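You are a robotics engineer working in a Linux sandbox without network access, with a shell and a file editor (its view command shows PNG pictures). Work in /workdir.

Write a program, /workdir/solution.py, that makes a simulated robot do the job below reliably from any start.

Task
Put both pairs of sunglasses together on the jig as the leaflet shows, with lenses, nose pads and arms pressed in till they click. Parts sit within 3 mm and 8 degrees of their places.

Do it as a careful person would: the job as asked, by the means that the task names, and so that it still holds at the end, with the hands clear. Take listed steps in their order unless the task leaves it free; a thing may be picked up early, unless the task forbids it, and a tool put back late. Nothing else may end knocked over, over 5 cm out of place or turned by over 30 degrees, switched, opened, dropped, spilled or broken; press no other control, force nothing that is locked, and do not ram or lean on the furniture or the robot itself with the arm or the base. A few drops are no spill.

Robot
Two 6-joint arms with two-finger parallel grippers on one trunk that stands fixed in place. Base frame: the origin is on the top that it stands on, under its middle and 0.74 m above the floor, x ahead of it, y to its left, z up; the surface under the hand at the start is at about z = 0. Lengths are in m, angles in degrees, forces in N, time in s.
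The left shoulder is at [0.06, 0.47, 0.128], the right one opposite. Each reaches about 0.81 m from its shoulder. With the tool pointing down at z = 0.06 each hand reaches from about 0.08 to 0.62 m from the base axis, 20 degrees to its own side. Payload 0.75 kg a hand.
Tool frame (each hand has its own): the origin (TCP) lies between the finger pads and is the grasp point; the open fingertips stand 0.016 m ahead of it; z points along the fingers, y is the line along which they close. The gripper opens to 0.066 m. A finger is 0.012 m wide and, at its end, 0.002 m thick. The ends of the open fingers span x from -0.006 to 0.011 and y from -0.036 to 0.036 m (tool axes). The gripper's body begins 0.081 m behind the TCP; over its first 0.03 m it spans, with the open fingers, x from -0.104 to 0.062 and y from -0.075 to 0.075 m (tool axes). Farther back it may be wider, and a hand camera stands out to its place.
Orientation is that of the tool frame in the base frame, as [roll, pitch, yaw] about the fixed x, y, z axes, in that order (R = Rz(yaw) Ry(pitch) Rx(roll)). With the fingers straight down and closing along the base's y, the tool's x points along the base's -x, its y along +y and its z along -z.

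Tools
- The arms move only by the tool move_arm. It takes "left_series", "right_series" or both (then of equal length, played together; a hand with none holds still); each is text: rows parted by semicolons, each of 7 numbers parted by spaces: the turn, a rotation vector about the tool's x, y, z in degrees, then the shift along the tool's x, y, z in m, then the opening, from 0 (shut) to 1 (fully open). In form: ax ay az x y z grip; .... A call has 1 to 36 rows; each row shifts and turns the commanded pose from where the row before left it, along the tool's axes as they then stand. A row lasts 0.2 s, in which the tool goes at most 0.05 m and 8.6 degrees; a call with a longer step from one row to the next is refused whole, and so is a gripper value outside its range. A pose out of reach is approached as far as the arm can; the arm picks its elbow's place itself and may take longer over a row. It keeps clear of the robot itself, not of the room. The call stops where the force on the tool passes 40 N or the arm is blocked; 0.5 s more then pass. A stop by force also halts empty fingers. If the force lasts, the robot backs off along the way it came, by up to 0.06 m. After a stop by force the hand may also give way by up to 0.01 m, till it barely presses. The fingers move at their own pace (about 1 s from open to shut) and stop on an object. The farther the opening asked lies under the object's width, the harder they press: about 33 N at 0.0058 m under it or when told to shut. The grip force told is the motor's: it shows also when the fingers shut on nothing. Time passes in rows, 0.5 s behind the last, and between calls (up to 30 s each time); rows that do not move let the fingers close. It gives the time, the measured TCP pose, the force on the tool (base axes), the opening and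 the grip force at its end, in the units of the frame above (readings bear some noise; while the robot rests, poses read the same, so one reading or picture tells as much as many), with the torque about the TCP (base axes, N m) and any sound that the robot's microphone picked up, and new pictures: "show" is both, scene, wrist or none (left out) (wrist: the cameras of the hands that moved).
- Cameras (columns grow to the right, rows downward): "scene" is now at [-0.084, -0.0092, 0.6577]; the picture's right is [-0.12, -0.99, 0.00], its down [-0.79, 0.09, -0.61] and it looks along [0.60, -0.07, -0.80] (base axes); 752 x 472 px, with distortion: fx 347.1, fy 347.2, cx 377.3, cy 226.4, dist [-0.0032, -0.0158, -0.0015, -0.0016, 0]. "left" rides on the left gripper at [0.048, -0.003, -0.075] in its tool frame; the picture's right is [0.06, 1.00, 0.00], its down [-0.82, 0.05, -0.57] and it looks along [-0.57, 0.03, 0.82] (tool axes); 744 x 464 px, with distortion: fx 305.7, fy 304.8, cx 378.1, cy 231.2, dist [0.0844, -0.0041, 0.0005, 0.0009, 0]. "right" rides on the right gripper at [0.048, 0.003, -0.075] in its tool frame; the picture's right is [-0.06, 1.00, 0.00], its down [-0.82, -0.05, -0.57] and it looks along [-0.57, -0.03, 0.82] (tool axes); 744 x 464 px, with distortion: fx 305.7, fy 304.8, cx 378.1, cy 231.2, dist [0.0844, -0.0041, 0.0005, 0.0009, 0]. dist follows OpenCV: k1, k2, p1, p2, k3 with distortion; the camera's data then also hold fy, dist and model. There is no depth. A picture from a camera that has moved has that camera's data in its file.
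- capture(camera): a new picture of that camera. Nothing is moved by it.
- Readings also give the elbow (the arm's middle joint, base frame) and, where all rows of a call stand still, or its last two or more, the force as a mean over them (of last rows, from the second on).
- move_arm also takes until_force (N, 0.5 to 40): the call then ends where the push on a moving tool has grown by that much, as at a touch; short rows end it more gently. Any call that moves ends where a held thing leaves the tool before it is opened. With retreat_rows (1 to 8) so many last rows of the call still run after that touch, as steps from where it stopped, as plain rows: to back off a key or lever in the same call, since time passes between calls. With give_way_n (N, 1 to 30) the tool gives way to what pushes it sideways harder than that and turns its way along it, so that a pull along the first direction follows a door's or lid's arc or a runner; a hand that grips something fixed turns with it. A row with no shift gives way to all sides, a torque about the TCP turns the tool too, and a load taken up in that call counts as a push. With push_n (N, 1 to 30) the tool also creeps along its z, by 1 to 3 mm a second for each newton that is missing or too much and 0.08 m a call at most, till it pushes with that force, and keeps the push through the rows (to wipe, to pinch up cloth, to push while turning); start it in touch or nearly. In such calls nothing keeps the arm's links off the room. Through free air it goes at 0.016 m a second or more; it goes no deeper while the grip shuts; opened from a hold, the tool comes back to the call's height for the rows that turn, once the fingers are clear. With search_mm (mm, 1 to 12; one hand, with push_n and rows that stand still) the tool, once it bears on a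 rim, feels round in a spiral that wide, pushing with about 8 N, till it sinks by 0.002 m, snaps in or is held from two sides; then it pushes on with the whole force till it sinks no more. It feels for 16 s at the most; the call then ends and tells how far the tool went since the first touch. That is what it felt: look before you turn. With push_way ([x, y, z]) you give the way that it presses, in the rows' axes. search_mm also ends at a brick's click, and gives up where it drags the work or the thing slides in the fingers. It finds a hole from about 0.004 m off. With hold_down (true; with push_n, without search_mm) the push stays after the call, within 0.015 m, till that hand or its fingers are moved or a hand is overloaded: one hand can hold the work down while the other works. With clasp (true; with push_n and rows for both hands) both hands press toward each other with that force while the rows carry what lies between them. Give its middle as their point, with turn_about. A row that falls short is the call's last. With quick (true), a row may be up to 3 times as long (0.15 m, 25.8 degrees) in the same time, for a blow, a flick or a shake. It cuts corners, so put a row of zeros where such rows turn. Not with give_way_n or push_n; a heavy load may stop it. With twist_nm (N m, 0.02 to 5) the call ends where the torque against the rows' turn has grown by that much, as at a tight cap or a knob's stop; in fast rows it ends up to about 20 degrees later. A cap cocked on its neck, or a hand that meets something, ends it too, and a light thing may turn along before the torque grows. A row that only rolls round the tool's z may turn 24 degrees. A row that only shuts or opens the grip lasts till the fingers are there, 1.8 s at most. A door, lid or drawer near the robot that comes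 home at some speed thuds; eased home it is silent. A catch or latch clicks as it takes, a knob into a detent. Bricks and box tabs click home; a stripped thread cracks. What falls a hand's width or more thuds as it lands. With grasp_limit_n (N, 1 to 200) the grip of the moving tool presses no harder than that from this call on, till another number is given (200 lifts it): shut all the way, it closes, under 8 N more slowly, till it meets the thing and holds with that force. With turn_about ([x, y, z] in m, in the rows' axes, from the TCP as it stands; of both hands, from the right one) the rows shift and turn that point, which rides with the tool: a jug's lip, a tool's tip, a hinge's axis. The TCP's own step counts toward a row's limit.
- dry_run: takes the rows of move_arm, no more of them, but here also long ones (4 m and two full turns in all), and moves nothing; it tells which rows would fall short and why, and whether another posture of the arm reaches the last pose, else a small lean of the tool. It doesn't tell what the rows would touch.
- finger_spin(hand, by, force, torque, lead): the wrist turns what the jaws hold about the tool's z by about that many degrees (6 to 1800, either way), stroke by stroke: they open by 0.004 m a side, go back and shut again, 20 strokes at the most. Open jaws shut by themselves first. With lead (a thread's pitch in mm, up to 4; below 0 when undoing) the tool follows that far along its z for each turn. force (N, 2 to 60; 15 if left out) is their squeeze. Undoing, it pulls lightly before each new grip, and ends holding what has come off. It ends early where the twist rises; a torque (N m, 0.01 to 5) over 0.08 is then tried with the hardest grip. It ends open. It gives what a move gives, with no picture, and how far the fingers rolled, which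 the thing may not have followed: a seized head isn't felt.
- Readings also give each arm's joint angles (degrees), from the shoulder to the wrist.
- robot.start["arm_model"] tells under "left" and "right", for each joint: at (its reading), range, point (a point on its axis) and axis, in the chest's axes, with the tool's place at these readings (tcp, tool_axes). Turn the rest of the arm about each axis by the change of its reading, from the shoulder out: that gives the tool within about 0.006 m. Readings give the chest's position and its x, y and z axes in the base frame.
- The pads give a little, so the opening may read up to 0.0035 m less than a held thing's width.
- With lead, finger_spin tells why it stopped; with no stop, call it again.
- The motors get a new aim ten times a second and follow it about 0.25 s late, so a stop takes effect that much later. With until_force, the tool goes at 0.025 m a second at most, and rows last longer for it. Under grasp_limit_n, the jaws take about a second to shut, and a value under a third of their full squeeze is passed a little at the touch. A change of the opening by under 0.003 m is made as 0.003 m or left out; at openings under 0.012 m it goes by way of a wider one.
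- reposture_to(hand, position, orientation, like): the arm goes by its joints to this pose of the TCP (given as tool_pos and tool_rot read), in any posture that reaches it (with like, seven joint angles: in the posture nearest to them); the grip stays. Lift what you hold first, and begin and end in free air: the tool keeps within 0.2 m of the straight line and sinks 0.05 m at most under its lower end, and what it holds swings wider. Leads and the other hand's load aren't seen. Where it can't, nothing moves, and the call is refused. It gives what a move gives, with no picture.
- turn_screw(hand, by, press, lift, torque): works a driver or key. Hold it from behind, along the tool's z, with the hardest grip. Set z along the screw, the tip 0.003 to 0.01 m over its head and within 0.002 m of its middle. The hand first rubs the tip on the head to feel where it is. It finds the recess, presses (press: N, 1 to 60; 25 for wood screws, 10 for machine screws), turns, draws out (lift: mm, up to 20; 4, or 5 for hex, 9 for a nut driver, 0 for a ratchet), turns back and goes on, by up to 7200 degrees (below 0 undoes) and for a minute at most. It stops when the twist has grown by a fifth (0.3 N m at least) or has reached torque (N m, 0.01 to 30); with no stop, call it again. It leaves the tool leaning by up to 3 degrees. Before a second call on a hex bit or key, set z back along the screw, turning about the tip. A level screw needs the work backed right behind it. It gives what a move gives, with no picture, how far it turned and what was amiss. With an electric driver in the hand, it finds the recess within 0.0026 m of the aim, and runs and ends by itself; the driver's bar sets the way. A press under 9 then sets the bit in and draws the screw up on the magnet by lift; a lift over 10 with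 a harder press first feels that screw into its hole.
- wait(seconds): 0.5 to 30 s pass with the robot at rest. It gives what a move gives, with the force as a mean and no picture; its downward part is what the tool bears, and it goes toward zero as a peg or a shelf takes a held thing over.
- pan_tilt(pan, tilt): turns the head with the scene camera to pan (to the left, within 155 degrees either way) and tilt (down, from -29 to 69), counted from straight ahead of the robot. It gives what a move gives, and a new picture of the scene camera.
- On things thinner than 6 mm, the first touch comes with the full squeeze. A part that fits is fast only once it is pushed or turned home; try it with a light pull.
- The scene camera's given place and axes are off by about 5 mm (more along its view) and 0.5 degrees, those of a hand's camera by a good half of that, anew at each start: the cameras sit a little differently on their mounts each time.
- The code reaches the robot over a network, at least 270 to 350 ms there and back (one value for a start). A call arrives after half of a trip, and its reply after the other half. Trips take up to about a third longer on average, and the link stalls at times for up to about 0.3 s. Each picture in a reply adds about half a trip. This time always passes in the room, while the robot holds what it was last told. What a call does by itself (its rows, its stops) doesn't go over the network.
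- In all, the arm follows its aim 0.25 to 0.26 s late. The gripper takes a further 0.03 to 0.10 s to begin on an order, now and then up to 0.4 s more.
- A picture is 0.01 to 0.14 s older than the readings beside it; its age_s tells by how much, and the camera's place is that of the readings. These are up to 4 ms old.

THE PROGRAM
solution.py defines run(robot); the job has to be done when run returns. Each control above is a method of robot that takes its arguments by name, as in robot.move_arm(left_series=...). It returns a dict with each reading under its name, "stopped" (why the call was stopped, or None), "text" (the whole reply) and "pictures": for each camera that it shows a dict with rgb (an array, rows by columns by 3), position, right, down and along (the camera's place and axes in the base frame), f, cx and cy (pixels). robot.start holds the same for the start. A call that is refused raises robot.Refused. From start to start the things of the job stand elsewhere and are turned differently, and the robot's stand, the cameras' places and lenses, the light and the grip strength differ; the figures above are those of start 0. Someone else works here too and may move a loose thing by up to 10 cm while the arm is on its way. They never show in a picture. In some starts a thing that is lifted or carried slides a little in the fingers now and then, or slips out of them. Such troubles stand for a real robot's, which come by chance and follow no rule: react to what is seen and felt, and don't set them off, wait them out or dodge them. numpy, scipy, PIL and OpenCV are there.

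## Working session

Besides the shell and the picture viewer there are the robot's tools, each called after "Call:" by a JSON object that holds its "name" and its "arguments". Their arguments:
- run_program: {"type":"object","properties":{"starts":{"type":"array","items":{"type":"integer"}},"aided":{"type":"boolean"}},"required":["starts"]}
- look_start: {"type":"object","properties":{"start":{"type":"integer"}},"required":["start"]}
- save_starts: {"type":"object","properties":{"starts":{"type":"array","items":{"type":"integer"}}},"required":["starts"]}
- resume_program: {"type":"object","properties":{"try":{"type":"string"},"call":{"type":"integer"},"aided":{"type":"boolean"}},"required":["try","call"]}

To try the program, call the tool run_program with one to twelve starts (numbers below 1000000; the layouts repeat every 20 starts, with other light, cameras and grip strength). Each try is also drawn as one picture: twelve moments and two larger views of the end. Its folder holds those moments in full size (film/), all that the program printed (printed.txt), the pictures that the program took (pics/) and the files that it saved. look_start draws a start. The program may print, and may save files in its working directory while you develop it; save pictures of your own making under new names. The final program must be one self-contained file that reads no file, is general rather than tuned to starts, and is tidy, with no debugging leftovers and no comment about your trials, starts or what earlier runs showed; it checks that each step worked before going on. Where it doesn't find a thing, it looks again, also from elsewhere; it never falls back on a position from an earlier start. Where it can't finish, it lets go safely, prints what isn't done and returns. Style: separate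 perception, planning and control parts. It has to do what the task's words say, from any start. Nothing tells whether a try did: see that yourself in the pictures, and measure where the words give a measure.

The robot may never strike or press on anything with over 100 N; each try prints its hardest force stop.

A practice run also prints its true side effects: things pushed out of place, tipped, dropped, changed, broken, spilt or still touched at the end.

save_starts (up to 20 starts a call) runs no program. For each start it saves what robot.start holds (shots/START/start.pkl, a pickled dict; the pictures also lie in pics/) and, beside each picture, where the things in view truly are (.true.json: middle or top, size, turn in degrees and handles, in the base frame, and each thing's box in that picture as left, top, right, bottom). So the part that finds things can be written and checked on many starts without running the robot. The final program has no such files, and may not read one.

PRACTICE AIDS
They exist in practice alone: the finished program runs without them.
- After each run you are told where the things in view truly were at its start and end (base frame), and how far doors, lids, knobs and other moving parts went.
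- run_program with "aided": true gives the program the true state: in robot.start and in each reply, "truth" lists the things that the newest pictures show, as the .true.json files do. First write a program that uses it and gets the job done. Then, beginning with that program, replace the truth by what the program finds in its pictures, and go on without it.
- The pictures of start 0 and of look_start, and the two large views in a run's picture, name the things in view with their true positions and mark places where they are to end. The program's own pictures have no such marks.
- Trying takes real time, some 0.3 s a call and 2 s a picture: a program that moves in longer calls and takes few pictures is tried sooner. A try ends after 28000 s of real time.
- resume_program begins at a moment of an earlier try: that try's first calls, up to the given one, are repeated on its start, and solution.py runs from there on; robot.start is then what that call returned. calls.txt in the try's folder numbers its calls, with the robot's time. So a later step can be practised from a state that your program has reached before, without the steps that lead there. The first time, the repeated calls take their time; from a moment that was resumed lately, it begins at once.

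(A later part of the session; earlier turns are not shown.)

Call:
{"name": "run_program", "arguments": {"starts": [128,129,134,123,139,100,101,116], "aided": true}}

```text
start 128: the program ran to its end; ended at 1923 s after 964 calls; force stops 0; side effects: none; picture: runs/048_start128/film.png
truly, at the start (base frame, m): tortoiseshell sunglasses front middle [0.34, 0.211, 0.026], turned -52.0 degrees; coral sunglasses front middle [0.208, -0.409, 0.026], turned -97.0 degrees; green lens middle [0.359, 0.289, 0.023], turned -52.0 degrees; green lens middle [0.421, 0.211, 0.023], turned -52.0 degrees; orange nose pad middle [0.39, 0.25, 0.025], turned -52.0 degrees; tortoiseshell sunglasses arm middle [0.403, 0.305, 0.08], turned -52.0 degrees; tortoiseshell sunglasses arm middle [0.446, 0.249, 0.08], turned -52.0 degrees; blue lens middle [0.276, -0.367, 0.023], turned -97.0 degrees; blue lens middle [0.264, -0.466, 0.023], turned -97.0 degrees; white nose pad middle [0.27, -0.417, 0.025], turned -97.0 degrees; coral sunglasses arm middle [0.318, -0.387, 0.08], turned -97.0 degrees; coral sunglasses arm middle [0.31, -0.457, 0.08], turned -97.0 degrees; sunglasses jig middle [0.35, -0.1, 0.018], turned -90.0 degrees; tortoiseshell parts board middle [0.384, 0.245, 0.022], turned -52.0 degrees; leaflet middle [0.543, -0.132, 0.133], turned -91.0 degrees; coral parts board middle [0.262, -0.416, 0.022], turned -97.0 degrees
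truly, at the end (base frame, m): tortoiseshell sunglasses front middle [0.371, -0.014, 0.033], turned -88.0 degrees; coral sunglasses front middle [0.349, -0.182, 0.036], turned -90.0 degrees; green lens middle [0.37, 0.02, 0.032], turned -116.0 degrees; green lens middle [0.372, -0.047, 0.032], turned 104.0 degrees; orange nose pad middle [0.378, -0.014, 0.036], turned -89.0 degrees; tortoiseshell sunglasses arm middle [0.271, 0.223, 0.025], turned 126.0 degrees; tortoiseshell sunglasses arm middle [0.438, 0.234, 0.098], turned -51.0 degrees; blue lens middle [0.349, -0.149, 0.034], turned 75.0 degrees; blue lens middle [0.349, -0.215, 0.034], turned 103.0 degrees; white nose pad middle [0.354, -0.182, 0.041], turned -90.0 degrees; coral sunglasses arm middle [0.351, -0.117, 0.103], turned -90.0 degrees; coral sunglasses arm middle [0.35, -0.248, 0.103], turned -88.0 degrees; coral parts board middle [0.264, -0.417, 0.022], turned -98.0 degrees; tortoiseshell parts board middle [0.384, 0.245, 0.022], turned -52.0 degrees; sunglasses jig middle [0.348, -0.097, 0.018], turned -89.0 degrees; leaflet middle [0.543, -0.132, 0.133], turned -91.0 degrees
The tortoiseshell pair: the arm could not be fitted.
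The tortoiseshell pair: the arm could not be fitted.
Not done: the tortoiseshell pair does not sit on its nest; a tortoiseshell arm is not fitted; a tortoiseshell arm is not fitted.

start 129: the program ran to its end; ended at 1451 s after 721 calls; force stops 0; side effects: none; picture: runs/048_start129/film.png
truly, at the start (base frame, m): tortoiseshell sunglasses front middle [0.132, 0.188, 0.026], turned -88.0 degrees; coral sunglasses front middle [0.27, -0.431, 0.026], turned -70.0 degrees; green lens middle [0.194, 0.24, 0.023], turned -88.0 degrees; green lens middle [0.197, 0.14, 0.023], turned -88.0 degrees; orange nose pad middle [0.195, 0.19, 0.025], turned -88.0 degrees; tortoiseshell sunglasses arm middle [0.238, 0.227, 0.08], turned -88.0 degrees; tortoiseshell sunglasses arm middle [0.241, 0.157, 0.08], turned -88.0 degrees; blue lens middle [0.312, -0.362, 0.023], turned -70.0 degrees; blue lens middle [0.347, -0.456, 0.023], turned -70.0 degrees; white nose pad middle [0.329, -0.409, 0.025], turned -70.0 degrees; coral sunglasses arm middle [0.359, -0.361, 0.08], turned -70.0 degrees; coral sunglasses arm middle [0.383, -0.427, 0.08], turned -70.0 degrees; sunglasses jig middle [0.3, -0.1, 0.018], turned -90.0 degrees; tortoiseshell parts board middle [0.187, 0.19, 0.022], turned -88.0 degrees; leaflet middle [0.588, -0.098, 0.133], turned -96.0 degrees; coral parts board middle [0.322, -0.412, 0.022], turned -70.0 degrees
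truly, at the end (base frame, m): tortoiseshell sunglasses front middle [0.3, -0.014, 0.036], turned -90.0 degrees; coral sunglasses front middle [0.3, -0.184, 0.036], turned -91.0 degrees; green lens middle [0.3, 0.019, 0.034], turned 60.0 degrees; green lens middle [0.299, -0.048, 0.034], turned 103.0 degrees; orange nose pad middle [0.305, -0.014, 0.041], turned -90.0 degrees; tortoiseshell sunglasses arm middle [0.301, 0.051, 0.103], turned -90.0 degrees; tortoiseshell sunglasses arm middle [0.301, -0.079, 0.103], turned -90.0 degrees; blue lens middle [0.301, -0.151, 0.034], turned 77.0 degrees; blue lens middle [0.3, -0.218, 0.034], turned 131.0 degrees; white nose pad middle [0.305, -0.184, 0.041], turned -91.0 degrees; coral sunglasses arm middle [0.303, -0.119, 0.103], turned -90.0 degrees; coral sunglasses arm middle [0.3, -0.25, 0.103], turned -89.0 degrees; coral parts board middle [0.322, -0.412, 0.022], turned -70.0 degrees; tortoiseshell parts board middle [0.185, 0.191, 0.022], turned -87.0 degrees; succulent middle [0.6, 0.4, 0.053], turned -75.0 degrees; sunglasses jig middle [0.3, -0.1, 0.018], turned -90.0 degrees
Both pairs are put together.

start 134: the program ran to its end; ended at 1509 s after 771 calls; force stops 0; side effects: none; picture: runs/048_start134/film.png
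truly, at the start (base frame, m): tortoiseshell sunglasses front middle [0.22, 0.2, 0.026], turned -87.0 degrees; coral sunglasses front middle [0.205, -0.429, 0.026], turned -98.0 degrees; green lens middle [0.28, 0.254, 0.023], turned -87.0 degrees; green lens middle [0.286, 0.154, 0.023], turned -87.0 degrees; orange nose pad middle [0.282, 0.204, 0.025], turned -87.0 degrees; tortoiseshell sunglasses arm middle [0.325, 0.241, 0.08], turned -87.0 degrees; tortoiseshell sunglasses arm middle [0.329, 0.171, 0.08], turned -87.0 degrees; blue lens middle [0.275, -0.388, 0.023], turned -98.0 degrees; blue lens middle [0.26, -0.487, 0.023], turned -98.0 degrees; white nose pad middle [0.267, -0.438, 0.025], turned -98.0 degrees; coral sunglasses arm middle [0.316, -0.41, 0.08], turned -98.0 degrees; coral sunglasses arm middle [0.306, -0.479, 0.08], turned -98.0 degrees; tortoiseshell parts board middle [0.275, 0.204, 0.022], turned -87.0 degrees; sunglasses jig middle [0.35, -0.1, 0.018], turned -90.0 degrees; leaflet middle [0.569, -0.207, 0.133], turned -92.0 degrees; coral parts board middle [0.26, -0.437, 0.022], turned -98.0 degrees
truly, at the end (base frame, m): tortoiseshell sunglasses front middle [0.35, -0.016, 0.036], turned -90.0 degrees; coral sunglasses front middle [0.35, -0.184, 0.036], turned -91.0 degrees; green lens middle [0.35, 0.018, 0.034], turned -133.0 degrees; green lens middle [0.35, -0.049, 0.034], turned 102.0 degrees; orange nose pad middle [0.356, -0.016, 0.041], turned -90.0 degrees; tortoiseshell sunglasses arm middle [0.352, 0.049, 0.103], turned -89.0 degrees; tortoiseshell sunglasses arm middle [0.351, -0.081, 0.103], turned -91.0 degrees; blue lens middle [0.351, -0.151, 0.034], turned 76.0 degrees; blue lens middle [0.349, -0.218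, 0.034], turned 130.0 degrees; white nose pad middle [0.356, -0.184, 0.041], turned -91.0 degrees; coral sunglasses arm middle [0.353, -0.119, 0.103], turned -91.0 degrees; coral sunglasses arm middle [0.35, -0.25, 0.103], turned -90.0 degrees; coral parts board middle [0.262, -0.437, 0.022], turned -98.0 degrees; tortoiseshell parts board middle [0.275, 0.201, 0.022], turned -87.0 degrees; leaflet middle [0.569, -0.207, 0.133], turned -92.0 degrees; sunglasses jig middle [0.35, -0.1, 0.018], turned -90.0 degrees
Both pairs are put together.

start 123: the program ran to its end; ended at 1402 s after 697 calls; force stops 0; side effects: none; picture: runs/048_start123/film.png
truly, at the start (base frame, m): tortoiseshell sunglasses front middle [0.264, 0.32, 0.026], turned -66.0 degrees; coral sunglasses front middle [0.194, -0.351, 0.026], turned -60.0 degrees; green lens middle [0.301, 0.392, 0.023], turned -66.0 degrees; green lens middle [0.342, 0.301, 0.023], turned -66.0 degrees; orange nose pad middle [0.321, 0.346, 0.025], turned -66.0 degrees; tortoiseshell sunglasses arm middle [0.347, 0.396, 0.08], turned -66.0 degrees; tortoiseshell sunglasses arm middle [0.376, 0.332, 0.08], turned -66.0 degrees; blue lens middle [0.224, -0.276, 0.023], turned -60.0 degrees; blue lens middle [0.274, -0.363, 0.023], turned -60.0 degrees; white nose pad middle [0.248, -0.32, 0.025], turned -60.0 degrees; coral sunglasses arm middle [0.27, -0.267, 0.08], turned -60.0 degrees; coral sunglasses arm middle [0.304, -0.328, 0.08], turned -60.0 degrees; sunglasses jig middle [0.35, 0.0, 0.018], turned -90.0 degrees; leaflet middle [0.571, -0.027, 0.133], turned -98.0 degrees; tortoiseshell parts board middle [0.314, 0.343, 0.022], turned -66.0 degrees; coral parts board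 middle [0.242, -0.324, 0.022], turned -60.0 degrees
truly, at the end (base frame, m): tortoiseshell sunglasses front middle [0.35, 0.085, 0.036], turned -90.0 degrees; coral sunglasses front middle [0.35, -0.084, 0.036], turned -90.0 degrees; green lens middle [0.35, 0.119, 0.034], turned 78.0 degrees; green lens middle [0.35, 0.052, 0.034], turned 103.0 degrees; orange nose pad middle [0.356, 0.085, 0.041], turned -90.0 degrees; tortoiseshell sunglasses arm middle [0.351, 0.151, 0.103], turned -89.0 degrees; tortoiseshell sunglasses arm middle [0.352, 0.02, 0.103], turned -90.0 degrees; blue lens middle [0.35, -0.05, 0.034], turned 77.0 degrees; blue lens middle [0.35, -0.117, 0.034], turned 133.0 degrees; white nose pad middle [0.355, -0.084, 0.041], turned -90.0 degrees; coral sunglasses arm middle [0.352, -0.019, 0.103], turned -89.0 degrees; coral sunglasses arm middle [0.351, -0.15, 0.103], turned -88.0 degrees; tortoiseshell parts board middle [0.314, 0.341, 0.022], turned -66.0 degrees; coral parts board middle [0.24, -0.324, 0.022], turned -59.0 degrees; succulent middle [0.65, 0.5, 0.053], turned -75.0 degrees
Both pairs are put together.

start 139: the program ran to its end; ended at 1711 s after 845 calls; force stops 0; side effects: none; picture: runs/048_start139/film.png
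truly, at the start (base frame, m): tortoiseshell sunglasses front middle [0.225, 0.271, 0.026], turned -62.0 degrees; coral sunglasses front middle [0.277, -0.401, 0.026], turned -65.0 degrees; green lens middle [0.257, 0.345, 0.023], turned -62.0 degrees; green lens middle [0.304, 0.257, 0.023], turned -62.0 degrees; orange nose pad middle [0.28, 0.301, 0.025], turned -62.0 degrees; tortoiseshell sunglasses arm middle [0.303, 0.353, 0.08], turned -62.0 degrees; tortoiseshell sunglasses arm middle [0.336, 0.291, 0.08], turned -62.0 degrees; blue lens middle [0.313, -0.329, 0.023], turned -65.0 degrees; blue lens middle [0.355, -0.419, 0.023], turned -65.0 degrees; white nose pad middle [0.333, -0.374, 0.025], turned -65.0 degrees; coral sunglasses arm middle [0.359, -0.323, 0.08], turned -65.0 degrees; coral sunglasses arm middle [0.389, -0.387, 0.08], turned -65.0 degrees; sunglasses jig middle [0.3, -0.05, 0.018], turned -90.0 degrees; tortoiseshell parts board middle [0.273, 0.297, 0.022], turned -62.0 degrees; leaflet middle [0.569, 0.038, 0.133], turned -97.0 degrees; coral parts board middle [0.327, -0.377, 0.022], turned -65.0 degrees
truly, at the end (base frame, m): tortoiseshell sunglasses front middle [0.3, 0.036, 0.036], turned -91.0 degrees; coral sunglasses front middle [0.3, -0.136, 0.036], turned -89.0 degrees; green lens middle [0.301, 0.069, 0.039], turned 77.0 degrees; green lens middle [0.298, 0.07, 0.036], turned 43.0 degrees; orange nose pad middle [0.305, 0.036, 0.041], turned -91.0 degrees; tortoiseshell sunglasses arm middle [0.302, 0.101, 0.103], turned -90.0 degrees; tortoiseshell sunglasses arm middle [0.301, -0.029, 0.103], turned -92.0 degrees; blue lens middle [0.3, -0.102, 0.034], turned 78.0 degrees; blue lens middle [0.3, -0.169, 0.034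], turned 134.0 degrees; white nose pad middle [0.305, -0.136, 0.041], turned -90.0 degrees; coral sunglasses arm middle [0.301, -0.071, 0.103], turned -89.0 degrees; coral sunglasses arm middle [0.302, -0.202, 0.103], turned -88.0 degrees; coral parts board middle [0.327, -0.376, 0.022], turned -65.0 degrees; tortoiseshell parts board middle [0.273, 0.296, 0.022], turned -62.0 degrees; succulent middle [0.6, 0.45, 0.053], turned -75.0 degrees; camera middle [0.61, -0.52, 0.044], turned -75.0 degrees
The tortoiseshell pair: the lens could not be fitted.
The tortoiseshell pair: the lens is nowhere to be seen.
Not done: a tortoiseshell lens is not fitted; a tortoiseshell lens is not fitted.

start 100: the program ran to its end; ended at 1464 s after 693 calls; force stops 0; side effects: none; picture: runs/048_start100/film.png
truly, at the start (base frame, m): tortoiseshell sunglasses front middle [0.232, 0.282, 0.026], turned -88.0 degrees; coral sunglasses front middle [0.239, -0.307, 0.026], turned -98.0 degrees; green lens middle [0.293, 0.334, 0.023], turned -88.0 degrees; green lens middle [0.297, 0.234, 0.023], turned -88.0 degrees; orange nose pad middle [0.294, 0.284, 0.025], turned -88.0 degrees; tortoiseshell sunglasses arm middle [0.338, 0.32, 0.08], turned -88.0 degrees; tortoiseshell sunglasses arm middle [0.34, 0.25, 0.08], turned -88.0 degrees; blue lens middle [0.308, -0.266, 0.023], turned -98.0 degrees; blue lens middle [0.294, -0.365, 0.023], turned -98.0 degrees; white nose pad middle [0.301, -0.316, 0.025], turned -98.0 degrees; coral sunglasses arm middle [0.35, -0.288, 0.08], turned -98.0 degrees; coral sunglasses arm middle [0.34, -0.357, 0.08], turned -98.0 degrees; sunglasses jig middle [0.35, 0.0, 0.018], turned -90.0 degrees; tortoiseshell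 parts board middle [0.287, 0.284, 0.022], turned -88.0 degrees; succulent middle [0.65, 0.5, 0.053], turned -75.0 degrees; leaflet middle [0.556, -0.084, 0.133], turned -85.0 degrees
truly, at the end (base frame, m): tortoiseshell sunglasses front middle [0.35, 0.085, 0.036], turned -89.0 degrees; coral sunglasses front middle [0.35, -0.085, 0.036], turned -91.0 degrees; green lens middle [0.35, 0.118, 0.034], turned 78.0 degrees; green lens middle [0.351, 0.051, 0.034], turned 102.0 degrees; orange nose pad middle [0.356, 0.085, 0.041], turned -89.0 degrees; tortoiseshell sunglasses arm middle [0.35, 0.15, 0.103], turned -89.0 degrees; tortoiseshell sunglasses arm middle [0.353, 0.02, 0.103], turned -90.0 degrees; blue lens middle [0.35, -0.052, 0.034], turned 78.0 degrees; blue lens middle [0.349, -0.119, 0.034], turned 132.0 degrees; white nose pad middle [0.355, -0.085, 0.041], turned -90.0 degrees; coral sunglasses arm middle [0.352, -0.02, 0.103], turned -91.0 degrees; coral sunglasses arm middle [0.35, -0.151, 0.103], turned -89.0 degrees; coral parts board middle [0.294, -0.316, 0.022], turned -99.0 degrees; tortoiseshell parts board middle [0.287, 0.283, 0.022], turned -88.0 degrees; succulent middle [0.65, 0.5, 0.053], turned -75.0 degrees
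Both pairs are put together.

start 101: the program ran to its end; ended at 1459 s after 699 calls; force stops 0; side effects: none; picture: runs/048_start101/film.png
truly, at the start (base frame, m): tortoiseshell sunglasses front middle [0.191, 0.323, 0.026], turned -90.0 degrees; coral sunglasses front middle [0.206, -0.248, 0.026], turned -102.0 degrees; green lens middle [0.253, 0.374, 0.023], turned -90.0 degrees; green lens middle [0.254, 0.274, 0.023], turned -90.0 degrees; orange nose pad middle [0.253, 0.324, 0.025], turned -90.0 degrees; tortoiseshell sunglasses arm middle [0.297, 0.359, 0.08], turned -90.0 degrees; tortoiseshell sunglasses arm middle [0.298, 0.289, 0.08], turned -90.0 degrees; blue lens middle [0.278, -0.213, 0.023], turned -102.0 degrees; blue lens middle [0.257, -0.311, 0.023], turned -102.0 degrees; white nose pad middle [0.267, -0.262, 0.025], turned -102.0 degrees; coral sunglasses arm middle [0.318, -0.237, 0.08], turned -102.0 degrees; coral sunglasses arm middle [0.303, -0.306, 0.08], turned -102.0 degrees; sunglasses jig middle [0.35, 0.05, 0.018], turned -90.0 degrees; tortoiseshell parts board middle [0.246, 0.324, 0.022], turned -90.0 degrees; coral parts board middle [0.26, -0.26, 0.022], turned -102.0 degrees; leaflet middle [0.604, -0.072, 0.133], turned -102.0 degrees
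truly, at the end (base frame, m): tortoiseshell sunglasses front middle [0.351, 0.135, 0.036], turned -90.0 degrees; coral sunglasses front middle [0.35, -0.034, 0.036], turned -91.0 degrees; green lens middle [0.351, 0.169, 0.034], turned 79.0 degrees; green lens middle [0.351, 0.102, 0.034], turned 102.0 degrees; orange nose pad middle [0.356, 0.135, 0.041], turned -90.0 degrees; tortoiseshell sunglasses arm middle [0.353, 0.201, 0.103], turned -89.0 degrees; tortoiseshell sunglasses arm middle [0.353, 0.07, 0.103], turned -90.0 degrees; blue lens middle [0.35, -0.001, 0.034], turned 76.0 degrees; blue lens middle [0.349, -0.068, 0.034], turned 132.0 degrees; white nose pad middle [0.355, -0.034, 0.041], turned -91.0 degrees; coral sunglasses arm middle [0.352, 0.031, 0.103], turned -91.0 degrees; coral sunglasses arm middle [0.35, -0.1, 0.103], turned -89.0 degrees; tortoiseshell parts board middle [0.245, 0.325, 0.022], turned -89.0 degrees; coral parts board middle [0.259, -0.261, 0.022], turned -103.0 degrees
Both pairs are put together.

start 116: the program ran to its end; ended at 1362 s after 653 calls; force stops 0; side effects: none; picture: runs/048_start116/film.png
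truly, at the start (base frame, m): tortoiseshell sunglasses front middle [0.305, 0.325, 0.026], turned -90.0 degrees; coral sunglasses front middle [0.164, -0.261, 0.026], turned -80.0 degrees; green lens middle [0.368, 0.376, 0.023], turned -90.0 degrees; green lens middle [0.369, 0.276, 0.023], turned -90.0 degrees; orange nose pad middle [0.368, 0.326, 0.025], turned -90.0 degrees; tortoiseshell sunglasses arm middle [0.412, 0.361, 0.08], turned -90.0 degrees; tortoiseshell sunglasses arm middle [0.413, 0.291, 0.08], turned -90.0 degrees; blue lens middle [0.218, -0.202, 0.023], turned -80.0 degrees; blue lens middle [0.235, -0.3, 0.023], turned -80.0 degrees; white nose pad middle [0.226, -0.251, 0.025], turned -80.0 degrees; coral sunglasses arm middle [0.264, -0.209, 0.08], turned -80.0 degrees; coral sunglasses arm middle [0.276, -0.278, 0.08], turned -80.0 degrees; sunglasses jig middle [0.3, 0.05, 0.018], turned -90.0 degrees; tortoiseshell parts board middle [0.36, 0.326, 0.022], turned -90.0 degrees; coral parts board middle [0.218, -0.252, 0.022], turned -80.0 degrees; leaflet middle [0.586, -0.043, 0.133], turned -82.0 degrees
truly, at the end (base frame, m): tortoiseshell sunglasses front middle [0.3, 0.134, 0.036], turned -91.0 degrees; coral sunglasses front middle [0.3, -0.035, 0.036], turned -89.0 degrees; green lens middle [0.301, 0.168, 0.034], turned 76.0 degrees; green lens middle [0.3, 0.101, 0.034], turned 102.0 degrees; orange nose pad middle [0.306, 0.134, 0.041], turned -90.0 degrees; tortoiseshell sunglasses arm middle [0.303, 0.2, 0.103], turned -90.0 degrees; tortoiseshell sunglasses arm middle [0.301, 0.069, 0.103], turned -91.0 degrees; blue lens middle [0.3, -0.001, 0.034], turned 77.0 degrees; blue lens middle [0.301, -0.068, 0.034],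 turned 134.0 degrees; white nose pad middle [0.305, -0.035, 0.041], turned -89.0 degrees; coral sunglasses arm middle [0.301, 0.031, 0.103], turned -89.0 degrees; coral sunglasses arm middle [0.302, -0.101, 0.103], turned -87.0 degrees; tortoiseshell parts board middle [0.36, 0.324, 0.022], turned -90.0 degrees; coral parts board middle [0.219, -0.252, 0.022], turned -80.0 degrees; succulent middle [0.6, 0.55, 0.053], turned -75.0 degrees; camera middle [0.61, -0.42, 0.044], turned -75.0 degrees
Both pairs are put together.
```

```bash
cd /workdir; python rep.py 048 200; grep -h inspect runs/048*/dev.txt
```

```text
runs/048_start100
   t-nose@363 S(5.0,38) <the nose pad has swung in the fingers> <astray> S(5.3,36) <the nose pad has swung in the fingers> o(0.2,1.1,3.4) snap mounted
   t-arm@626 o(-1.4,0.3,6.7) o(-0.4,1.1,1.9) snap mounted
   c-arm@1361 o(-0.5,-1.5,0.8) snap mounted <inspect tortoiseshell 0.81 588 [ 0.83 -0> <inspect coral 0.83 604 [ 0.3   0.06 -0.0>
runs/048_start101
   t-arm@581 <astray> S(4.0,1) o(-0.5,1.6,3.1) snap mounted
   c-arm@1222 o(0.9,0.7,7.8) o(-0.3,-1.0,1.0) snap mounted
   c-arm@1346 o(-1.1,-0.8,1.6) snap mounted <astray> <inspect tortoiseshell 0.82 610 [ 0.16 -0> <inspect coral 0.84 600 [-0.35  0.2   0. >
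runs/048_start116
   c-lens@883 <astray> laid snap mounted
   c-arm@1236 o(0.4,1.2,7.1) o(-0.4,-0.6,2.0) snap mounted <inspect tortoiseshell 0.76 570 [-0.11 -0> <inspect coral 0.77 560 [-0.14 -0.2   0.0>
runs/048_start123
   t-arm@422 S(2.2,3) o(0.1,-0.4,8.2) o(-0.2,0.0,2.3) snap mounted
   c-arm@1310 <astray> S(0.5,0) o(-0.7,-0.0,0.3) snap mounted <inspect tortoiseshell 0.82 590 [ 0.17 -0> <inspect coral 0.81 588 [-0.36  0.2   0.0>
runs/048_start128
   t-arm@488 S(3.7,4) o(0.4,0.9,6.4) S(2.9,3) o(0.3,-0.1,8.7) <the jig is not where it was> <the jig is not where it was> S(1.0,0) <the jig is not where it was> <the jig is not where it was> <the jig is 
   t-arm@992 S(4.2,4) <the jig is not where it was> S(1.9,3) <the jig is not where it was> <the jig is not where it was> o(-0.3,0.2,2.1) <the arm gives way> <the jig is not where it was>
   c-arm@1678 <astray> o(-0.2,-0.5,1.2) snap mounted
   c-arm@1773 o(-1.7,-1.2,3.2) snap mounted <inspect tortoiseshell 0.62 385 [ 5.93 -0> <inspect coral 0.82 607 [-1.34 -0.26 -0.0>
runs/048_start129
   t-front@4 S(2.2,3) laid loose laid mounted
   c-front@9 S(1.5,3) laid loose laid mounted
   c-arm@1369 o(-0.4,0.5,2.8) snap mounted <astray> <inspect tortoiseshell 0.75 550 [-0.91  0> <inspect coral 0.70 548 [ 0.03 -0.32 -0.0>
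runs/048_start134
   t-front@4 <astray> laid mounted
   t-lens@269 S(1.3,25) <the lens has swung in the fingers> laid snap mounted
   c-arm@1413 <astray> o(-0.7,-0.5,1.8) snap mounted <inspect tortoiseshell 0.86 637 [-0.18 -0> <inspect coral 0.86 636 [ 0.05  0.4   0.0>
runs/048_start139
   t-lens@110 !154.8 stopped in row 22 (left hand): the held thing left the tool; the commanded pose i <the held thing left the tool; the comman> loose <the hand does not come to rest at the le> <the fin
   t-lens@396 S(0.4,1) laid loose <the lens is not where it was>
   c-front@9 !1092.9 stopped in row 7 (right hand): the held thing left the tool; the commanded pose  <the held thing left the tool; the comman> loose S(2.6,4) laid mounted
   c-arm@1604 S(0.4,0) o(-1.3,-1.5,1.0) snap mounted <inspect tortoiseshell 0.64 409 [ 0.31 -0> <inspect coral 0.69 518 [-0.74 -0.74 -0.0>
inspect tortoiseshell 0.81 588 [ 0.83 -0.2  -0.01 -0.22  0.15  1.45]
inspect coral 0.83 604 [ 0.3   0.06 -0.02 -0.22  0.16 -1.55]
inspect tortoiseshell 0.82 610 [ 0.16 -0.03 -0.    0.07  0.05  0.4 ]
inspect coral 0.84 600 [-0.35  0.2   0.    0.05  0.08 -0.59]
inspect tortoiseshell 0.76 570 [-0.11 -0.01 -0.02  0.16 -0.24 -0.3 ]
inspect coral 0.77 560 [-0.14 -0.2   0.01  0.15 -0.23  1.43]
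inspect tortoiseshell 0.82 590 [ 0.17 -0.06 -0.    0.2  -0.07  0.73]
inspect coral 0.81 588 [-0.36  0.2   0.01  0.19 -0.06 -0.01]
inspect tortoiseshell 0.62 385 [ 5.93 -0.35  0.02 -0.38 -0.27  5.23]
inspect coral 0.82 607 [-1.34 -0.26 -0.01 -0.41 -0.32  3.12]
inspect tortoiseshell 0.75 550 [-0.91  0.65  0.   -0.01  0.21 -1.26]
inspect coral 0.70 548 [ 0.03 -0.32 -0.02  0.03  0.21  0.66]
inspect tortoiseshell 0.86 637 [-0.18 -0.3   0.01 -0.02  0.29 -0.37]
inspect coral 0.86 636 [ 0.05  0.4   0.01 -0.06  0.34 -1.04]
inspect tortoiseshell 0.64 409 [ 0.31 -0.04 -0.02  0.07 -0.14  3.21]
inspect coral 0.69 518 [-0.74 -0.74 -0.04  0.04 -0.09 -0.67]
```

```bash
cd /workdir && cat sec.sh; sh sec.sh 048 139 2 | cut -c1-170 | head -150
```

```text
awk -v t="$3" '/^==/{p=($NF+0>=t && $NF+0<t+1)} p' runs/$1_start$2/dev.txt
```

```bash
cd /workdir && cat off.py; cat src/d_control.py
```

```text
for _f in ['a_geometry','b_shapes','c_perception','dev']: exec(open(f'/workdir/src/{_f}.py').read())
import time,glob,sys,os
from mont import mont
def pk(f):
    d,w=pickle.load(open(f,'rb'));p=Picture.__new__(Picture);p.__dict__.update(d)
    p.smooth=cv2.GaussianBlur(p.rgb.astype(np.float32),(0,0),0.7);p.size=np.array(p.rgb.shape[1::-1]);p.directions=edge_directions(p.smooth)
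    return p,w
def logof(run):
    d=glob.glob(f'/workdir/runs/{run}*')[0];L=[]
    with open(d+'/log.pkl','rb') as f:
        while 1:
            try: L.append(pickle.load(f))
            except EOFError: break
    kf=d+'/keys.pkl'
    if not os.path.exists(kf): pickle.dump({int(cv2.imread(f)[::7,::7].astype(int).sum()):f for f in glob.glob(d+'/pics/*.png')},open(kf,'wb'))
    K=pickle.load(open(kf,'rb'))
    for e in L: e['file']=K.get(e['key']);s=Shape();s.__dict__.update(e['shape']);e['shape']=s
    return L
def picof(e):
    p=load(e['file']);p.pose=e['cam'];p.blinds=list(e['blinds']);return p
def show(run,ns,out='pics/a.png',cols=3,k=1,crop=None,gamma=.8,dots=True):
    L=logof(run);ims=[]
    for n in ns:
        es=[e for e in L if e['n']==n];p=picof(es[0]);im=cv2.resize((255*(p.rgb[...,::-1]/255.)**gamma).astype(np.uint8),None,fx=k,fy=k,interpolation=cv2.INTER_CUBIC)
        for e in es*dots:
            p.blinds=e['blinds'];c=inv(p.pose)@e['pose'];P,T=visible(p,e['shape'],c)
            col={'board':(0,255,0),'jig':(0,255,0),'held':(0,255,255),'placed':(255,0,255)}.get(e['name'],(255,255,0))
            for u in p.pixels(apply(c,P)): cv2.circle(im,tuple(int(v) for v in np.round(((u+.5)*k-.5)*16)),10,col,-1,cv2.LINE_AA,4)
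        im=im[::-1,::-1]
        if crop: im=im[int(crop[1]*k):int(crop[3]*k),int(crop[0]*k):int(crop[2]*k)]
        im=np.ascontiguousarray(im);cv2.putText(im,str(n),(3,16),0,.6,(0,255,255),2);ims.append(im)
    mont(ims,out,cols,1,False)

def traceof(run):
    d=glob.glob(f'/workdir/runs/{run}*')[0];L=[]
    with open(d+'/trace.pkl','rb') as f:
        while 1:
            try: L.append(pickle.load(f))
            except EOFError: break
    return L

def hitmap(run,n,name='jig',idx=0,k=1,gamma=.6):
    L=logof(run);e=[e for e in L if e['n']==n and e['name']==name][idx];p=picof(e);c=inv(p.pose)@e['pose']
    P,T=visible(p,e['shape'],c);px,nr=edge_pixels(p,P,T,c);o,w=nearest_edges(p,px,nr,2)
    im=cv2.resize((255*(p.rgb[...,::-1]/255.)**gamma).astype(np.uint8),None,fx=k,fy=k,interpolation=cv2.INTER_CUBIC)
    for u,oo,ww in zip(px,o,w):
        col=(255,128,0) if ww==0 else (0,255,0) if abs(oo)<.9 else (0,0,255)
        cv2.circle(im,tuple(int(v) for v in np.round(((u+.5)*k-.5)*16)),14,col,-1,cv2.LINE_AA,4)
    im=np.ascontiguousarray(im[::-1,::-1]);cv2.putText(im,'%s %d'%(run,n),(3,16),0,.6,(0,255,255),2);return im
# ======================================================================================================
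# Control: one arm with soft, sticky joints
# ======================================================================================================

FULL_OPENING = 66.0
JOINTS = [0, 1, 3, 4, 5, 6]                                 # base, shoulder, elbow and the three of the wrist
STRAIGHTEST = 28.0                                          # an elbow straighter than this steers the hand badly
FLATTEST = 10.0                                             # and so does a wrist that is bent less than this
WRIST = np.array([0.0, 0.0, -200.0])
STICTION = np.array([0.18, 0.65, 0.55])                     # how far a joint's aim may lead before it slips
FRICTION = np.array([0.14, 0.5, 0.5, 0.13, 0.3, 0.13])      # how far a moving joint trails its aim
SAG = np.array([0.0, -0.75, -0.35, 0.0, 0.0, 0.0])          # the lead that just bears the arm's weight
CREEP = np.array([0.025, 0.08])                             # the share of its lead that a stuck shoulder or elbow creeps a second
STIFFNESS = np.array([6.3, 6.3, 6.3, 2.0, 2.0, 2.0])        # N m a degree
SHOWN = 1.4                                                 # N m that the force reading shows for a degree of lead


class Trouble(Exception):
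    """A step did not go as planned."""


class OutOfReach(Trouble):
    """The arm could not take a pose."""


class Linkage:
    """The arm's joints, from the shoulder out."""

    def __init__(self, start, side):
        model = start["arm_model"][side]
        self.at, self.ranges, axes, points = (np.array(model[key], float)[JOINTS] for key in ("at", "range", "axis", "point"))
        self.axes, self.points = unit(axes), 1000 * (points + start["chest position"])
        self.ranges[[2, 4], 0] = STRAIGHTEST, FLATTEST
        self.tool = pose(Rotation.from_matrix(np.transpose(model["tool_axes"])).as_matrix(),
                         1000 * np.add(model["tcp"], start["chest position"]))

    def follow(self, joints, point=(0, 0, 0)):
        """The tool's pose, and how a point of it shifts and the tool turns for one degree of each joint."""
        link, ways, pivots = pose(), [], []
        for axis, pivot, angle in zip(self.axes, self.points, joints - self.at):
            ways.append(link[:3, :3] @ axis)
            pivots.append(apply(link, pivot))
            link = link @ shift(*pivot) @ turn(*axis * angle) @ shift(*-pivot)
        tool = link @ self.tool
        return tool, np.c_[np.radians(np.cross(ways, apply(tool, point) - pivots)), ways].T

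    def slack(self, goal):
        """How far the joints stay from the ends of their ranges at a goal with the fingers down."""
        x, y = goal[:2, 3] - self.points[0, :2]
        base = np.degrees(np.arctan2(y, x))
        joints = np.array([base * self.axes[0, 2], 10, 80, 0, 90, (base - facing(goal)) * self.axes[0, 2]])
        for _ in range(12):
            tool, jacobian = self.follow(joints)
            change = np.linalg.solve(jacobian, gap(tool, goal))
            if np.abs(change).max() < 1:
                return np.minimum(joints - self.ranges[:, 0], self.ranges[:, 1] - joints).min()
            joints = joints + change / max(np.abs(change).max() / 25, 1)
        return -30.0


class Hand:
    """Keeps track of the aim that the motors were given, and steers by the lead of that aim, joint by joint."""

    def __init__(self, robot, side):
        self.robot, self.side = robot, side
        self.linkage = Linkage(robot.start, side)
        self.parking = tips_at(260, np.sign(self.linkage.points[0, 1]) * 440, 230)
        self.clicks = 0
        self.take(robot.start)
        self.aim, self.grip = self.pose, self.opening
        self.mount = None
        self.rest = SAG.copy()
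        self.braced = np.zeros(3)       # the wrist's lead against a push

    def take(self, reply):
        def reading(name):
            return np.array(reply[f"{self.side}_{name}"], float)
        self.reply = reply
        axes = Rotation.from_euler("xyz", reading("tool_rot"), degrees=True).as_matrix()
        self.pose = pose(axes, 1000 * reading("tool_pos"))
        self.opening = 1000 * float(reading("width"))
        self.force = reading("mean force" if f"{self.side}_mean force" in reply else "contact_force")
        self.joints = reading("joint angles")
        heard = " ".join(line for line in reply["text"].splitlines() if line.startswith("heard"))
        self.clicks += "snap" in heard or "click" in heard
        trace(self)  #dev
        if extra(self) or reply['stopped']: say('!!', reply['time_s'], reply['stopped'], extra(self))  #dev

    def jacobian(self, point=(0, 0, 0)):
        return self.linkage.follow(self.joints[JOINTS], point)[1]

    def lead_now(self):
        return np.linalg.solve(self.jacobian(), gap(self.pose, self.aim))

    def strain(self):
        """The lead of the three big joints beyond their rest, as their motors' torques show it."""
        return -np.degrees(self.jacobian(WRIST)[:3, :3].T @ self.force) / 1000 / SHOWN

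    def series(self, aims):
        """The rows that lead the aim through these poses, and where they leave it."""
        rows, now, last = [], self.aim, None
        for aim in aims:
            change = np.zeros(6) if aim is last else six(inv(now) @ aim)
            change, last = np.r_[np.round(change[:3], 1), np.round(change[3:], 2)], aim
            now = now @ step(change)
            rows.append("%.2f %.2f %.2f %.4f %.4f %.4f %.3f" % (*change[3:], *change[:3] / 1000, self.grip / FULL_OPENING))
        return {self.side + "_series": "; ".join(rows)}, now

    def falls_short(self, aims):
        """At which of these poses, taken in turn, the arm would fall short."""
        found = re.search(r"fall short: row ([\d, ]+)", self.robot.dry_run(**self.series(aims)[0])["text"])
        return [int(row) - 1 for row in re.findall(r"\d+", found[1])] if found else []

    def reaches(self, goal, back, margin):
        """Whether the hand can come in to a goal from so far back, with a margin to the robot's own body."""
        nearer = shift(*margin * (unit((self.linkage.points[0] - goal[:3, 3]) * [1, 1, 0]) - [0.5, 0, 0.3])) @ goal
        way = [self.parking, shift(z=40) @ backed(goal, back), backed(nearer, back), nearer]
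        return max(self.falls_short(way), default=0) < 2

    def send(self, aims, **options):
        """Leads the aim through these poses, one a row."""
        for first in range(0, len(aims), 36):
            start, (rows, aim) = self.pose, self.series(aims[first:first + 36])
            try:
                self.take(self.robot.move_arm(**rows, **options))
            except self.robot.Refused as refusal:
                raise Trouble("a move was refused") from refusal
            self.aim = aim
            if self.reply["stopped"] or "out of reach" in self.reply["text"]:
                self.aim = self.pose
                raise Trouble(self.reply["stopped"]) if self.reply["stopped"] else OutOfReach("a pose is out of reach")
            self.learn_rest(distance(start, self.pose))

    def learn_rest(self, way):
        """Follows the lead at which shoulder and elbow rest: it changes with the posture, so the more after a long way."""
        strain = self.strain()
        if np.abs(strain).max() < 1.8:
            self.rest[1:3] += min(0.25 + way / 250, 0.8) * (self.lead_now()[:3] - strain - self.rest[:3])[1:]
            self.rest[1:3] = np.clip(self.rest[1:3], -2, 1.5)

    def glide(self, *aims, pace=30.0, hold=0):
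        """Straight lines through the aims, at pace mm a row, with a pause at each corner."""
        path, start = [], self.aim
        for aim in aims:
            way = gap(start, aim)
            count = int(max(np.linalg.norm(way[:3]) / pace, np.linalg.norm(way[3:]) / 7)) + 1
            path += 2 * path[-1:] + [moved(start, way * (k + 1) / count) for k in range(count)]
            start = aim
        self.send(path + path[-1:] * hold)

    def resting(self):
        """The lead with which each joint just stays where it is, in free air."""
        wrist, self.braced = np.clip(self.lead_now()[3:] - self.braced, -2, 2), np.zeros(3)
        self.rest[3:] = np.clip(self.rest[3:], wrist - FRICTION[3:], wrist + FRICTION[3:])
        return self.rest

    def move(self, *goals, pace=30.0):
        """Straight lines through the goals, allowing for the arm's sag."""
        sag = self.jacobian() @ self.resting()
        self.glide(*[moved(goal, sag) for goal in goals], pace=pace)

    def slide(self, goal, pace=8.0):
        """A short straight line, on which each joint's aim leads by its friction, so that none falls behind."""
        jacobian = self.jacobian()
        ways = np.clip(np.linalg.solve(jacobian, gap(self.pose, goal)) / 0.4, -1, 1)
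        lead = jacobian @ (self.resting() + ways * FRICTION)
        self.glide(moved(self.pose, lead), moved(goal, lead), pace=pace)
        say('   slide', apply(self.pose, TIPS) - apply(goal, TIPS), gap(self.pose, goal)[3:])  #dev

    def nudge(self, goal, point, pace=8.0):
        """Slides a point of the tool to its place at the goal, without turning."""
        self.slide(shift(*apply(goal, point) - apply(self.pose, point)) @ self.pose, pace)

    def astray(self):
        """Whether the motors' aim seems to differ from the one that was given, as after a way near a joint's limit."""
        return (np.abs(self.lead_now()[:3] - self.strain() - SAG[:3] / 2) > [0.9, 1.6, 1.5]).any()

    def renew_aim(self):
        """In free air, gives the aim outright, so that it is known for certain again."""
        for lift in (0, 5, 15, 30):
            aim = shift(z=lift) @ moved(self.pose, self.jacobian()[:, :3] @ self.rest[:3])
            angles = Rotation.from_matrix(aim[:3, :3]).as_euler("xyz", degrees=True)
            try:
                self.take(self.robot.reposture_to(hand=self.side, position=list(aim[:3, 3] / 1000),
                                                  orientation=list(angles), like=list(self.joints)))
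            except self.robot.Refused:
                say('refused')  #dev
                continue
            self.aim = aim
            return

    def set_grip(self, opening):
        self.grip = opening
        self.send([self.aim] * 2)

    def lead(self, lead, wrist=(0, 0, 0), hold=3):
        """Sets the big joints' aims so far beyond where they would rest, and turns the wrist's aims by so much."""
        lead = np.r_[self.rest[:3] + lead, self.lead_now()[3:] + wrist]
        self.glide(moved(self.pose, self.jacobian() @ lead), hold=hold)

    def relax(self, hold=0):
        self.bear(np.zeros(3), np.zeros(3), hold)

    def miss(self, goal, point):
        """Where the shoulder alone would bring a point of the tool beside its place at the goal, and its height."""
        sink = self.jacobian(point)[:3, 1]
        miss = apply(goal, point) - apply(self.pose, point)
        return (miss - sink * miss[2] / sink[2])[:2], -miss[2]

    def settle(self, goal, point, across, above, rounds=14):
        """Brings a point of the tool over its place at the goal: within across, at a height in the range above."""
        t0 = self.reply['time_s']  #dev
        lead = np.zeros(3)
        for count in range(rounds):
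            aside, height = self.miss(goal, point)
            if np.linalg.norm(aside) < across and above[0] <= height <= above[1]:
                break
            jacobian = self.jacobian(point)
            miss = np.r_[aside, 0] + jacobian[:3, 1] / jacobian[2, 1] * (np.mean(above) - height)
            wrist = np.linalg.solve(jacobian, np.r_[miss, gap(self.pose, goal)[3:]])[3:]
            wrist = np.where(np.abs(wrist) > (0.7 if count == 0 else 1.3), wrist, 0)
            need = np.linalg.solve(jacobian[:3, :3], miss - jacobian[:3, 3:] @ wrist)
            reach = np.abs(need) * np.linalg.norm(jacobian[:3, :3], axis=0)
            need *= reach > [0.4 * across, 0.3 * (above[1] - above[0]), 0.4 * across]
            lead, seconds = self.lead_for(need, lead)
            j0 = self.joints[JOINTS]  #dev
            self.lead(lead, wrist, max(3, int((seconds - 1) / 0.2)))
            if VERBOSE: say('      ', aside, '%.2f' % height, 'need', need, wrist, 'lead', lead, '%.1f' % seconds, 'went', self.joints[JOINTS] - j0, self.strain())  #dev
        aside, height = self.miss(goal, point)
        say('   settle', count, '%.0fs' % (self.reply['time_s'] - t0), aside, '%.2f' % height, gap(self.pose, goal)[3:], self.rest[1:3])  #dev
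        return np.linalg.norm(aside)

    def lead_for(self, need, last):
        """The leads that turn the joints as needed, and for how long: big steps by slipping, small ones by creeping."""
        slips = np.abs(need) > [0, 0.2, 0.15]
        lead = np.where(slips, np.abs(need) + STICTION * [0.7, 0.75, 0.6], 0)
        creep, most = np.abs(need[1:]) / CREEP, 0.65 * STICTION[1:]
        seconds = 0 if slips[1:].any() else np.clip((creep / most).max(), 1.5, 5)
        lead[1:] = np.where(slips[1:], lead[1:], np.minimum(creep / max(seconds, 1.5), most))
        lead[1] += 0.45 * (slips[1] and need[1] < 0)
        if need[0] * last[0] > 0:
            lead[0] = max(lead[0], min(abs(self.lead_now()[0]), 2 * STICTION[0]) + abs(need[0]))
        return np.sign(need) * lead, seconds

    def sink(self, point, lowest):
        """Lets the shoulder alone down gently, till a point of the tool rests on something or is this low."""
        heights = [np.inf, np.inf, apply(self.pose, point)[2]]
        while heights[-1] > lowest and heights[-3] - heights[-1] > 0.3 and len(heights) < 16:
            self.lead([0, STICTION[1] + 0.2, 0])
            heights.append(apply(self.pose, point)[2])
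        say('   sink', np.array(heights[2:]) - lowest)  #dev

    def bear(self, point, force, hold=3):
        """Has a point of the tool push with this force, or come nearer to what it is to push on."""
        lead = np.degrees(self.jacobian(point)[:3].T @ force) / 1000 / STIFFNESS
        wrist, self.braced = lead[3:] - self.braced, lead[3:]
        self.lead(lead[:3] + [0, 0.55 * np.any(force), 0], wrist, hold)

    def picture(self):
        self.send([self.aim] * 2, show="wrist")
        picture = Picture(self.reply["pictures"][self.side])
        if self.mount is not None:
            picture.pose = self.pose @ self.mount
            for body in finger_bodies(self.opening):
                picture.blind(apply(inv(self.mount), body))
        return picture
```

```bash
cd /workdir && sh sec.sh 048 139 110 | cut -c1-170 | head -190
```

```text
== tortoiseshell lens [  0.  -33.5   2.5] 110.4
   margin 20 [  -1.85   -6.89   12.13 -136.54 -104.77  -14.35]
   12 board  0.82 198 [ 8.23  1.52 -4.15 -0.52 -0.36  0.99]
   12 part   1.00  80 [ 0.02 -0.03 -0.09  0.01  0.   -1.73]
   slide [ 0.6   0.2  -1.83] [-0.04 -0.35  0.22]
   13 board  0.89 207 [-2.87  1.4   0.18  0.8   0.15 -0.71]
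   13 part   0.99  79 [-0.01  0.09 -0.12  0.05  0.04 -0.27]
   slide [ 0.7  -0.34  1.89] [0.08 0.11 0.02]
   settle 0 0s [-0.36 -0.03] 1.89 [0.67 0.31 1.03] [-0.34 -0.  ]
   slide [ 1.89 -1.33  1.28] [ 0.5   0.59 -0.31]
   settle 2 3s [ 1.03 -0.41] -0.29 [-0.09  0.06  0.91] [-0.15  0.1 ]
   14 board  0.90 191 [-1.18 -0.07  0.16  0.09  0.01 -0.16]
   14 part   0.97  78 [ 0.03  0.11 -0.07  0.09  0.04  0.02]
   settle 2 10s [-0.05 -0.35] 0.52 [-0.01  0.22  0.47] [-0.1   0.22]
   grip 44.2 [ 0.42  0.14 -0.54 -0.33 -0.06  0.51] [ 0.35 -0.14 -0.04 -0.    0.2   0.01]
   slide [-0.33  0.32 -2.09] [-0.1  -0.02 -0.2 ]
   15 held   0.97  60 [-0.06  0.05  0.12 -0.24 -0.78 -0.  ]
   slide [-1.89  1.01 -3.95] [-0.47 -0.19 -0.22]
   -> held 148.8
!! 154.8 stopped in row 22 (left hand): the held thing left the tool; the commanded pose is now the measured one []
tortoiseshell lens: stopped in row 22 (left hand): the held thing left the tool; the commanded pose is now the measured one
   slide [-0.72  0.95 -4.71] [-0.46 -0.63  0.27]
   16 spot   0.93  83 [ 14.8    0.09 -55.62   3.74  -0.42 -51.09]
   17 jig    0.70 483 [ 3.9   0.79 -0.67 -0.02 -0.32  0.39]
   17 loose  0.97  77 [-2.09  0.99 -1.15  2.58 -0.54 -2.01]
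   -> loose 171.3
   margin 20 [   0.     -5.86   15.2  -123.66 -123.66   -7.56]
   18 jig    0.68 579 [-1.18 -0.41 -0.35 -0.24  0.02  0.06]
   18 loose  0.92  74 [-1.47 -0.17  0.19  0.99 -0.4  -4.55]
   slide [-0.32  0.4   0.51] [0.   0.   0.36]
   19 loose  0.99  79 [-2.02 -0.39  0.57  0.01  1.38 -0.03]
   slide [0.7  0.54 1.5 ] [0. 0. 0.]
   settle 0 0s [-0.59 -0.75] 1.50 [0.   1.48 0.51] [-0.96 -0.38]
   slide [-0.83 -0.63  1.23] [ 0.1  -0.01  0.2 ]
   settle 3 5s [ 1.12 -0.34] 1.14 [ 0.43  0.39 -0.35] [-1.02 -0.56]
   20 loose  0.95  76 [ 0.43 -0.25 -0.17 -0.16  0.02  0.59]
   settle 13 24s [1.33 1.62] 0.91 [0.58 0.33 0.14] [-1.21 -0.8 ]
tortoiseshell lens: the hand does not come to rest at the lens
   slide [ 1.6  -3.8   5.88] [0.73 0.55 0.23]
   margin 20 [  1.04  -3.86  15.8  109.58 142.8   -0.  ]
   21 jig    0.62 602 [ 0.23  0.21  0.04  0.53  0.21 -0.48]
   21 loose  0.96  77 [ 3.39 -0.64 -0.22 -0.48  0.22 -0.04]
   slide [1.83 0.05 0.14] [ 0.09  0.34 -0.21]
   22 loose  0.92  74 [-1.7  -0.06 -0.09 -0.41  0.33  1.64]
   slide [ 1.2   1.26 -2.18] [0.1  0.02 0.  ]
   settle 1 2s [-0.95  0.35] 2.30 [ 0.1   0.2  -0.47] [-0.94 -0.37]
   slide [-0.07 -0.44  0.98] [0.46 0.22 0.01]
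   settle 3 10s [-0.05  0.42] 2.87 [ 0.58  0.32 -0.67] [-1.1  -0.45]
   23 loose  0.84  67 [-0.88 -1.26  0.24 -0.69 -0.04  1.08]
   settle 13 34s [-0.4   0.51] 2.52 [-0.08  0.19  0.62] [-1.33 -0.29]
   grip 0.0 [-0.61  0.21 -2.79 -0.25  0.03  0.5 ] [ 0.07  0.32 -0.6  -0.   -0.1   0.  ]
tortoiseshell lens: the fingers missed the lens
   slide [ 1.86 -1.47 -6.15] [-0.43 -0.32 -0.32]
   margin 20 [   2.93   -5.07   15.2   -86.93 -150.57   -5.32]
   24 jig    0.63 421 [ 1.47  0.12 -1.72  0.2  -1.4   1.04]
   24 loose  0.95  76 [ 3.87 -4.58 -0.54 -1.66  1.24  2.18]
   slide [-2.58  1.62 -3.46] [-0.51 -0.25  0.08]
   25 loose  0.93  74 [-2.31  0.79  0.16 -0.35 -0.16  0.9 ]
   slide [-0.76  0.97 -1.42] [-0.03 -0.14 -0.02]
   settle 0 0s [ 0.65 -0.78] -1.42 [-0.83 -0.62  0.96] [-0.81 -0.37]
   slide [-0.29 -0.25 -1.18] [-0.12 -0.19 -0.02]
   settle 0 0s [0.15 0.43] 0.29 [-0.95 -0.81  0.95] [-0.99 -0.28]
   26 loose  0.92  74 [-1.13 -0.32 -0.06 -1.32 -0.02  1.19]
   settle 6 17s [-0.12 -0.41] -0.47 [-0.01  0.25 -0.05] [-0.9  -0.05]
   grip 53.0 [ 0.03  0.28  0.86 -0.2  -0.23 -0.08] [0.24 0.81 0.33 0.   0.   0.  ]
tortoiseshell lens: the fingers missed the lens
   slide [ 0.7  -0.75 -4.81] [-0.19 -0.25 -0.02]
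   margin 20 [   5.86    0.     15.2    -0.   -173.     -0.  ]
   27 jig    0.52 287 [-1.5   2.32 -1.67  0.24  0.83 -0.34]
   27 jig    0.52 287 [-1.5   2.32 -1.67  0.24  0.83 -0.34]
   27 loose  0.93  74 [ 2.93  1.21 -2.24 -0.72 -4.91  2.51]
   slide [-2.51 -0.8  -4.75] [-0.48 -0.42  0.18]
   28 loose  0.94  75 [-1.99 -0.91  1.76  0.84  1.31  0.03]
   slide [ 0.29 -0.15  1.28] [ 0.28  0.14 -0.02]
   settle 0 0s [-0.19 -0.01] 1.28 [0.55 1.32 0.23] [-1.   -0.26]
   slide [ 0.05 -0.01  1.4 ] [ 0.21 -0.08 -0.12]
   settle 3 7s [-0.62  0.82] 3.02 [0.29 0.99 0.16] [-1.28 -0.34]
   29 loose  0.94  75 [ 0.02 -0.4   0.17 -0.68  0.35  1.16]
   settle 13 24s [0.08 0.46] 3.08 [ 0.01 -0.03  0.08] [-1.15 -0.6 ]
   grip 0.0 [ 0.04 -1.05 -3.21 -0.    0.03  0.08] [ 0.05 -0.3  -0.1   0.1  -0.    0.  ]
tortoiseshell lens: the fingers missed the lens
   slide [ 1.67 -3.22 -2.72] [ 0.03 -0.2  -0.1 ]
```

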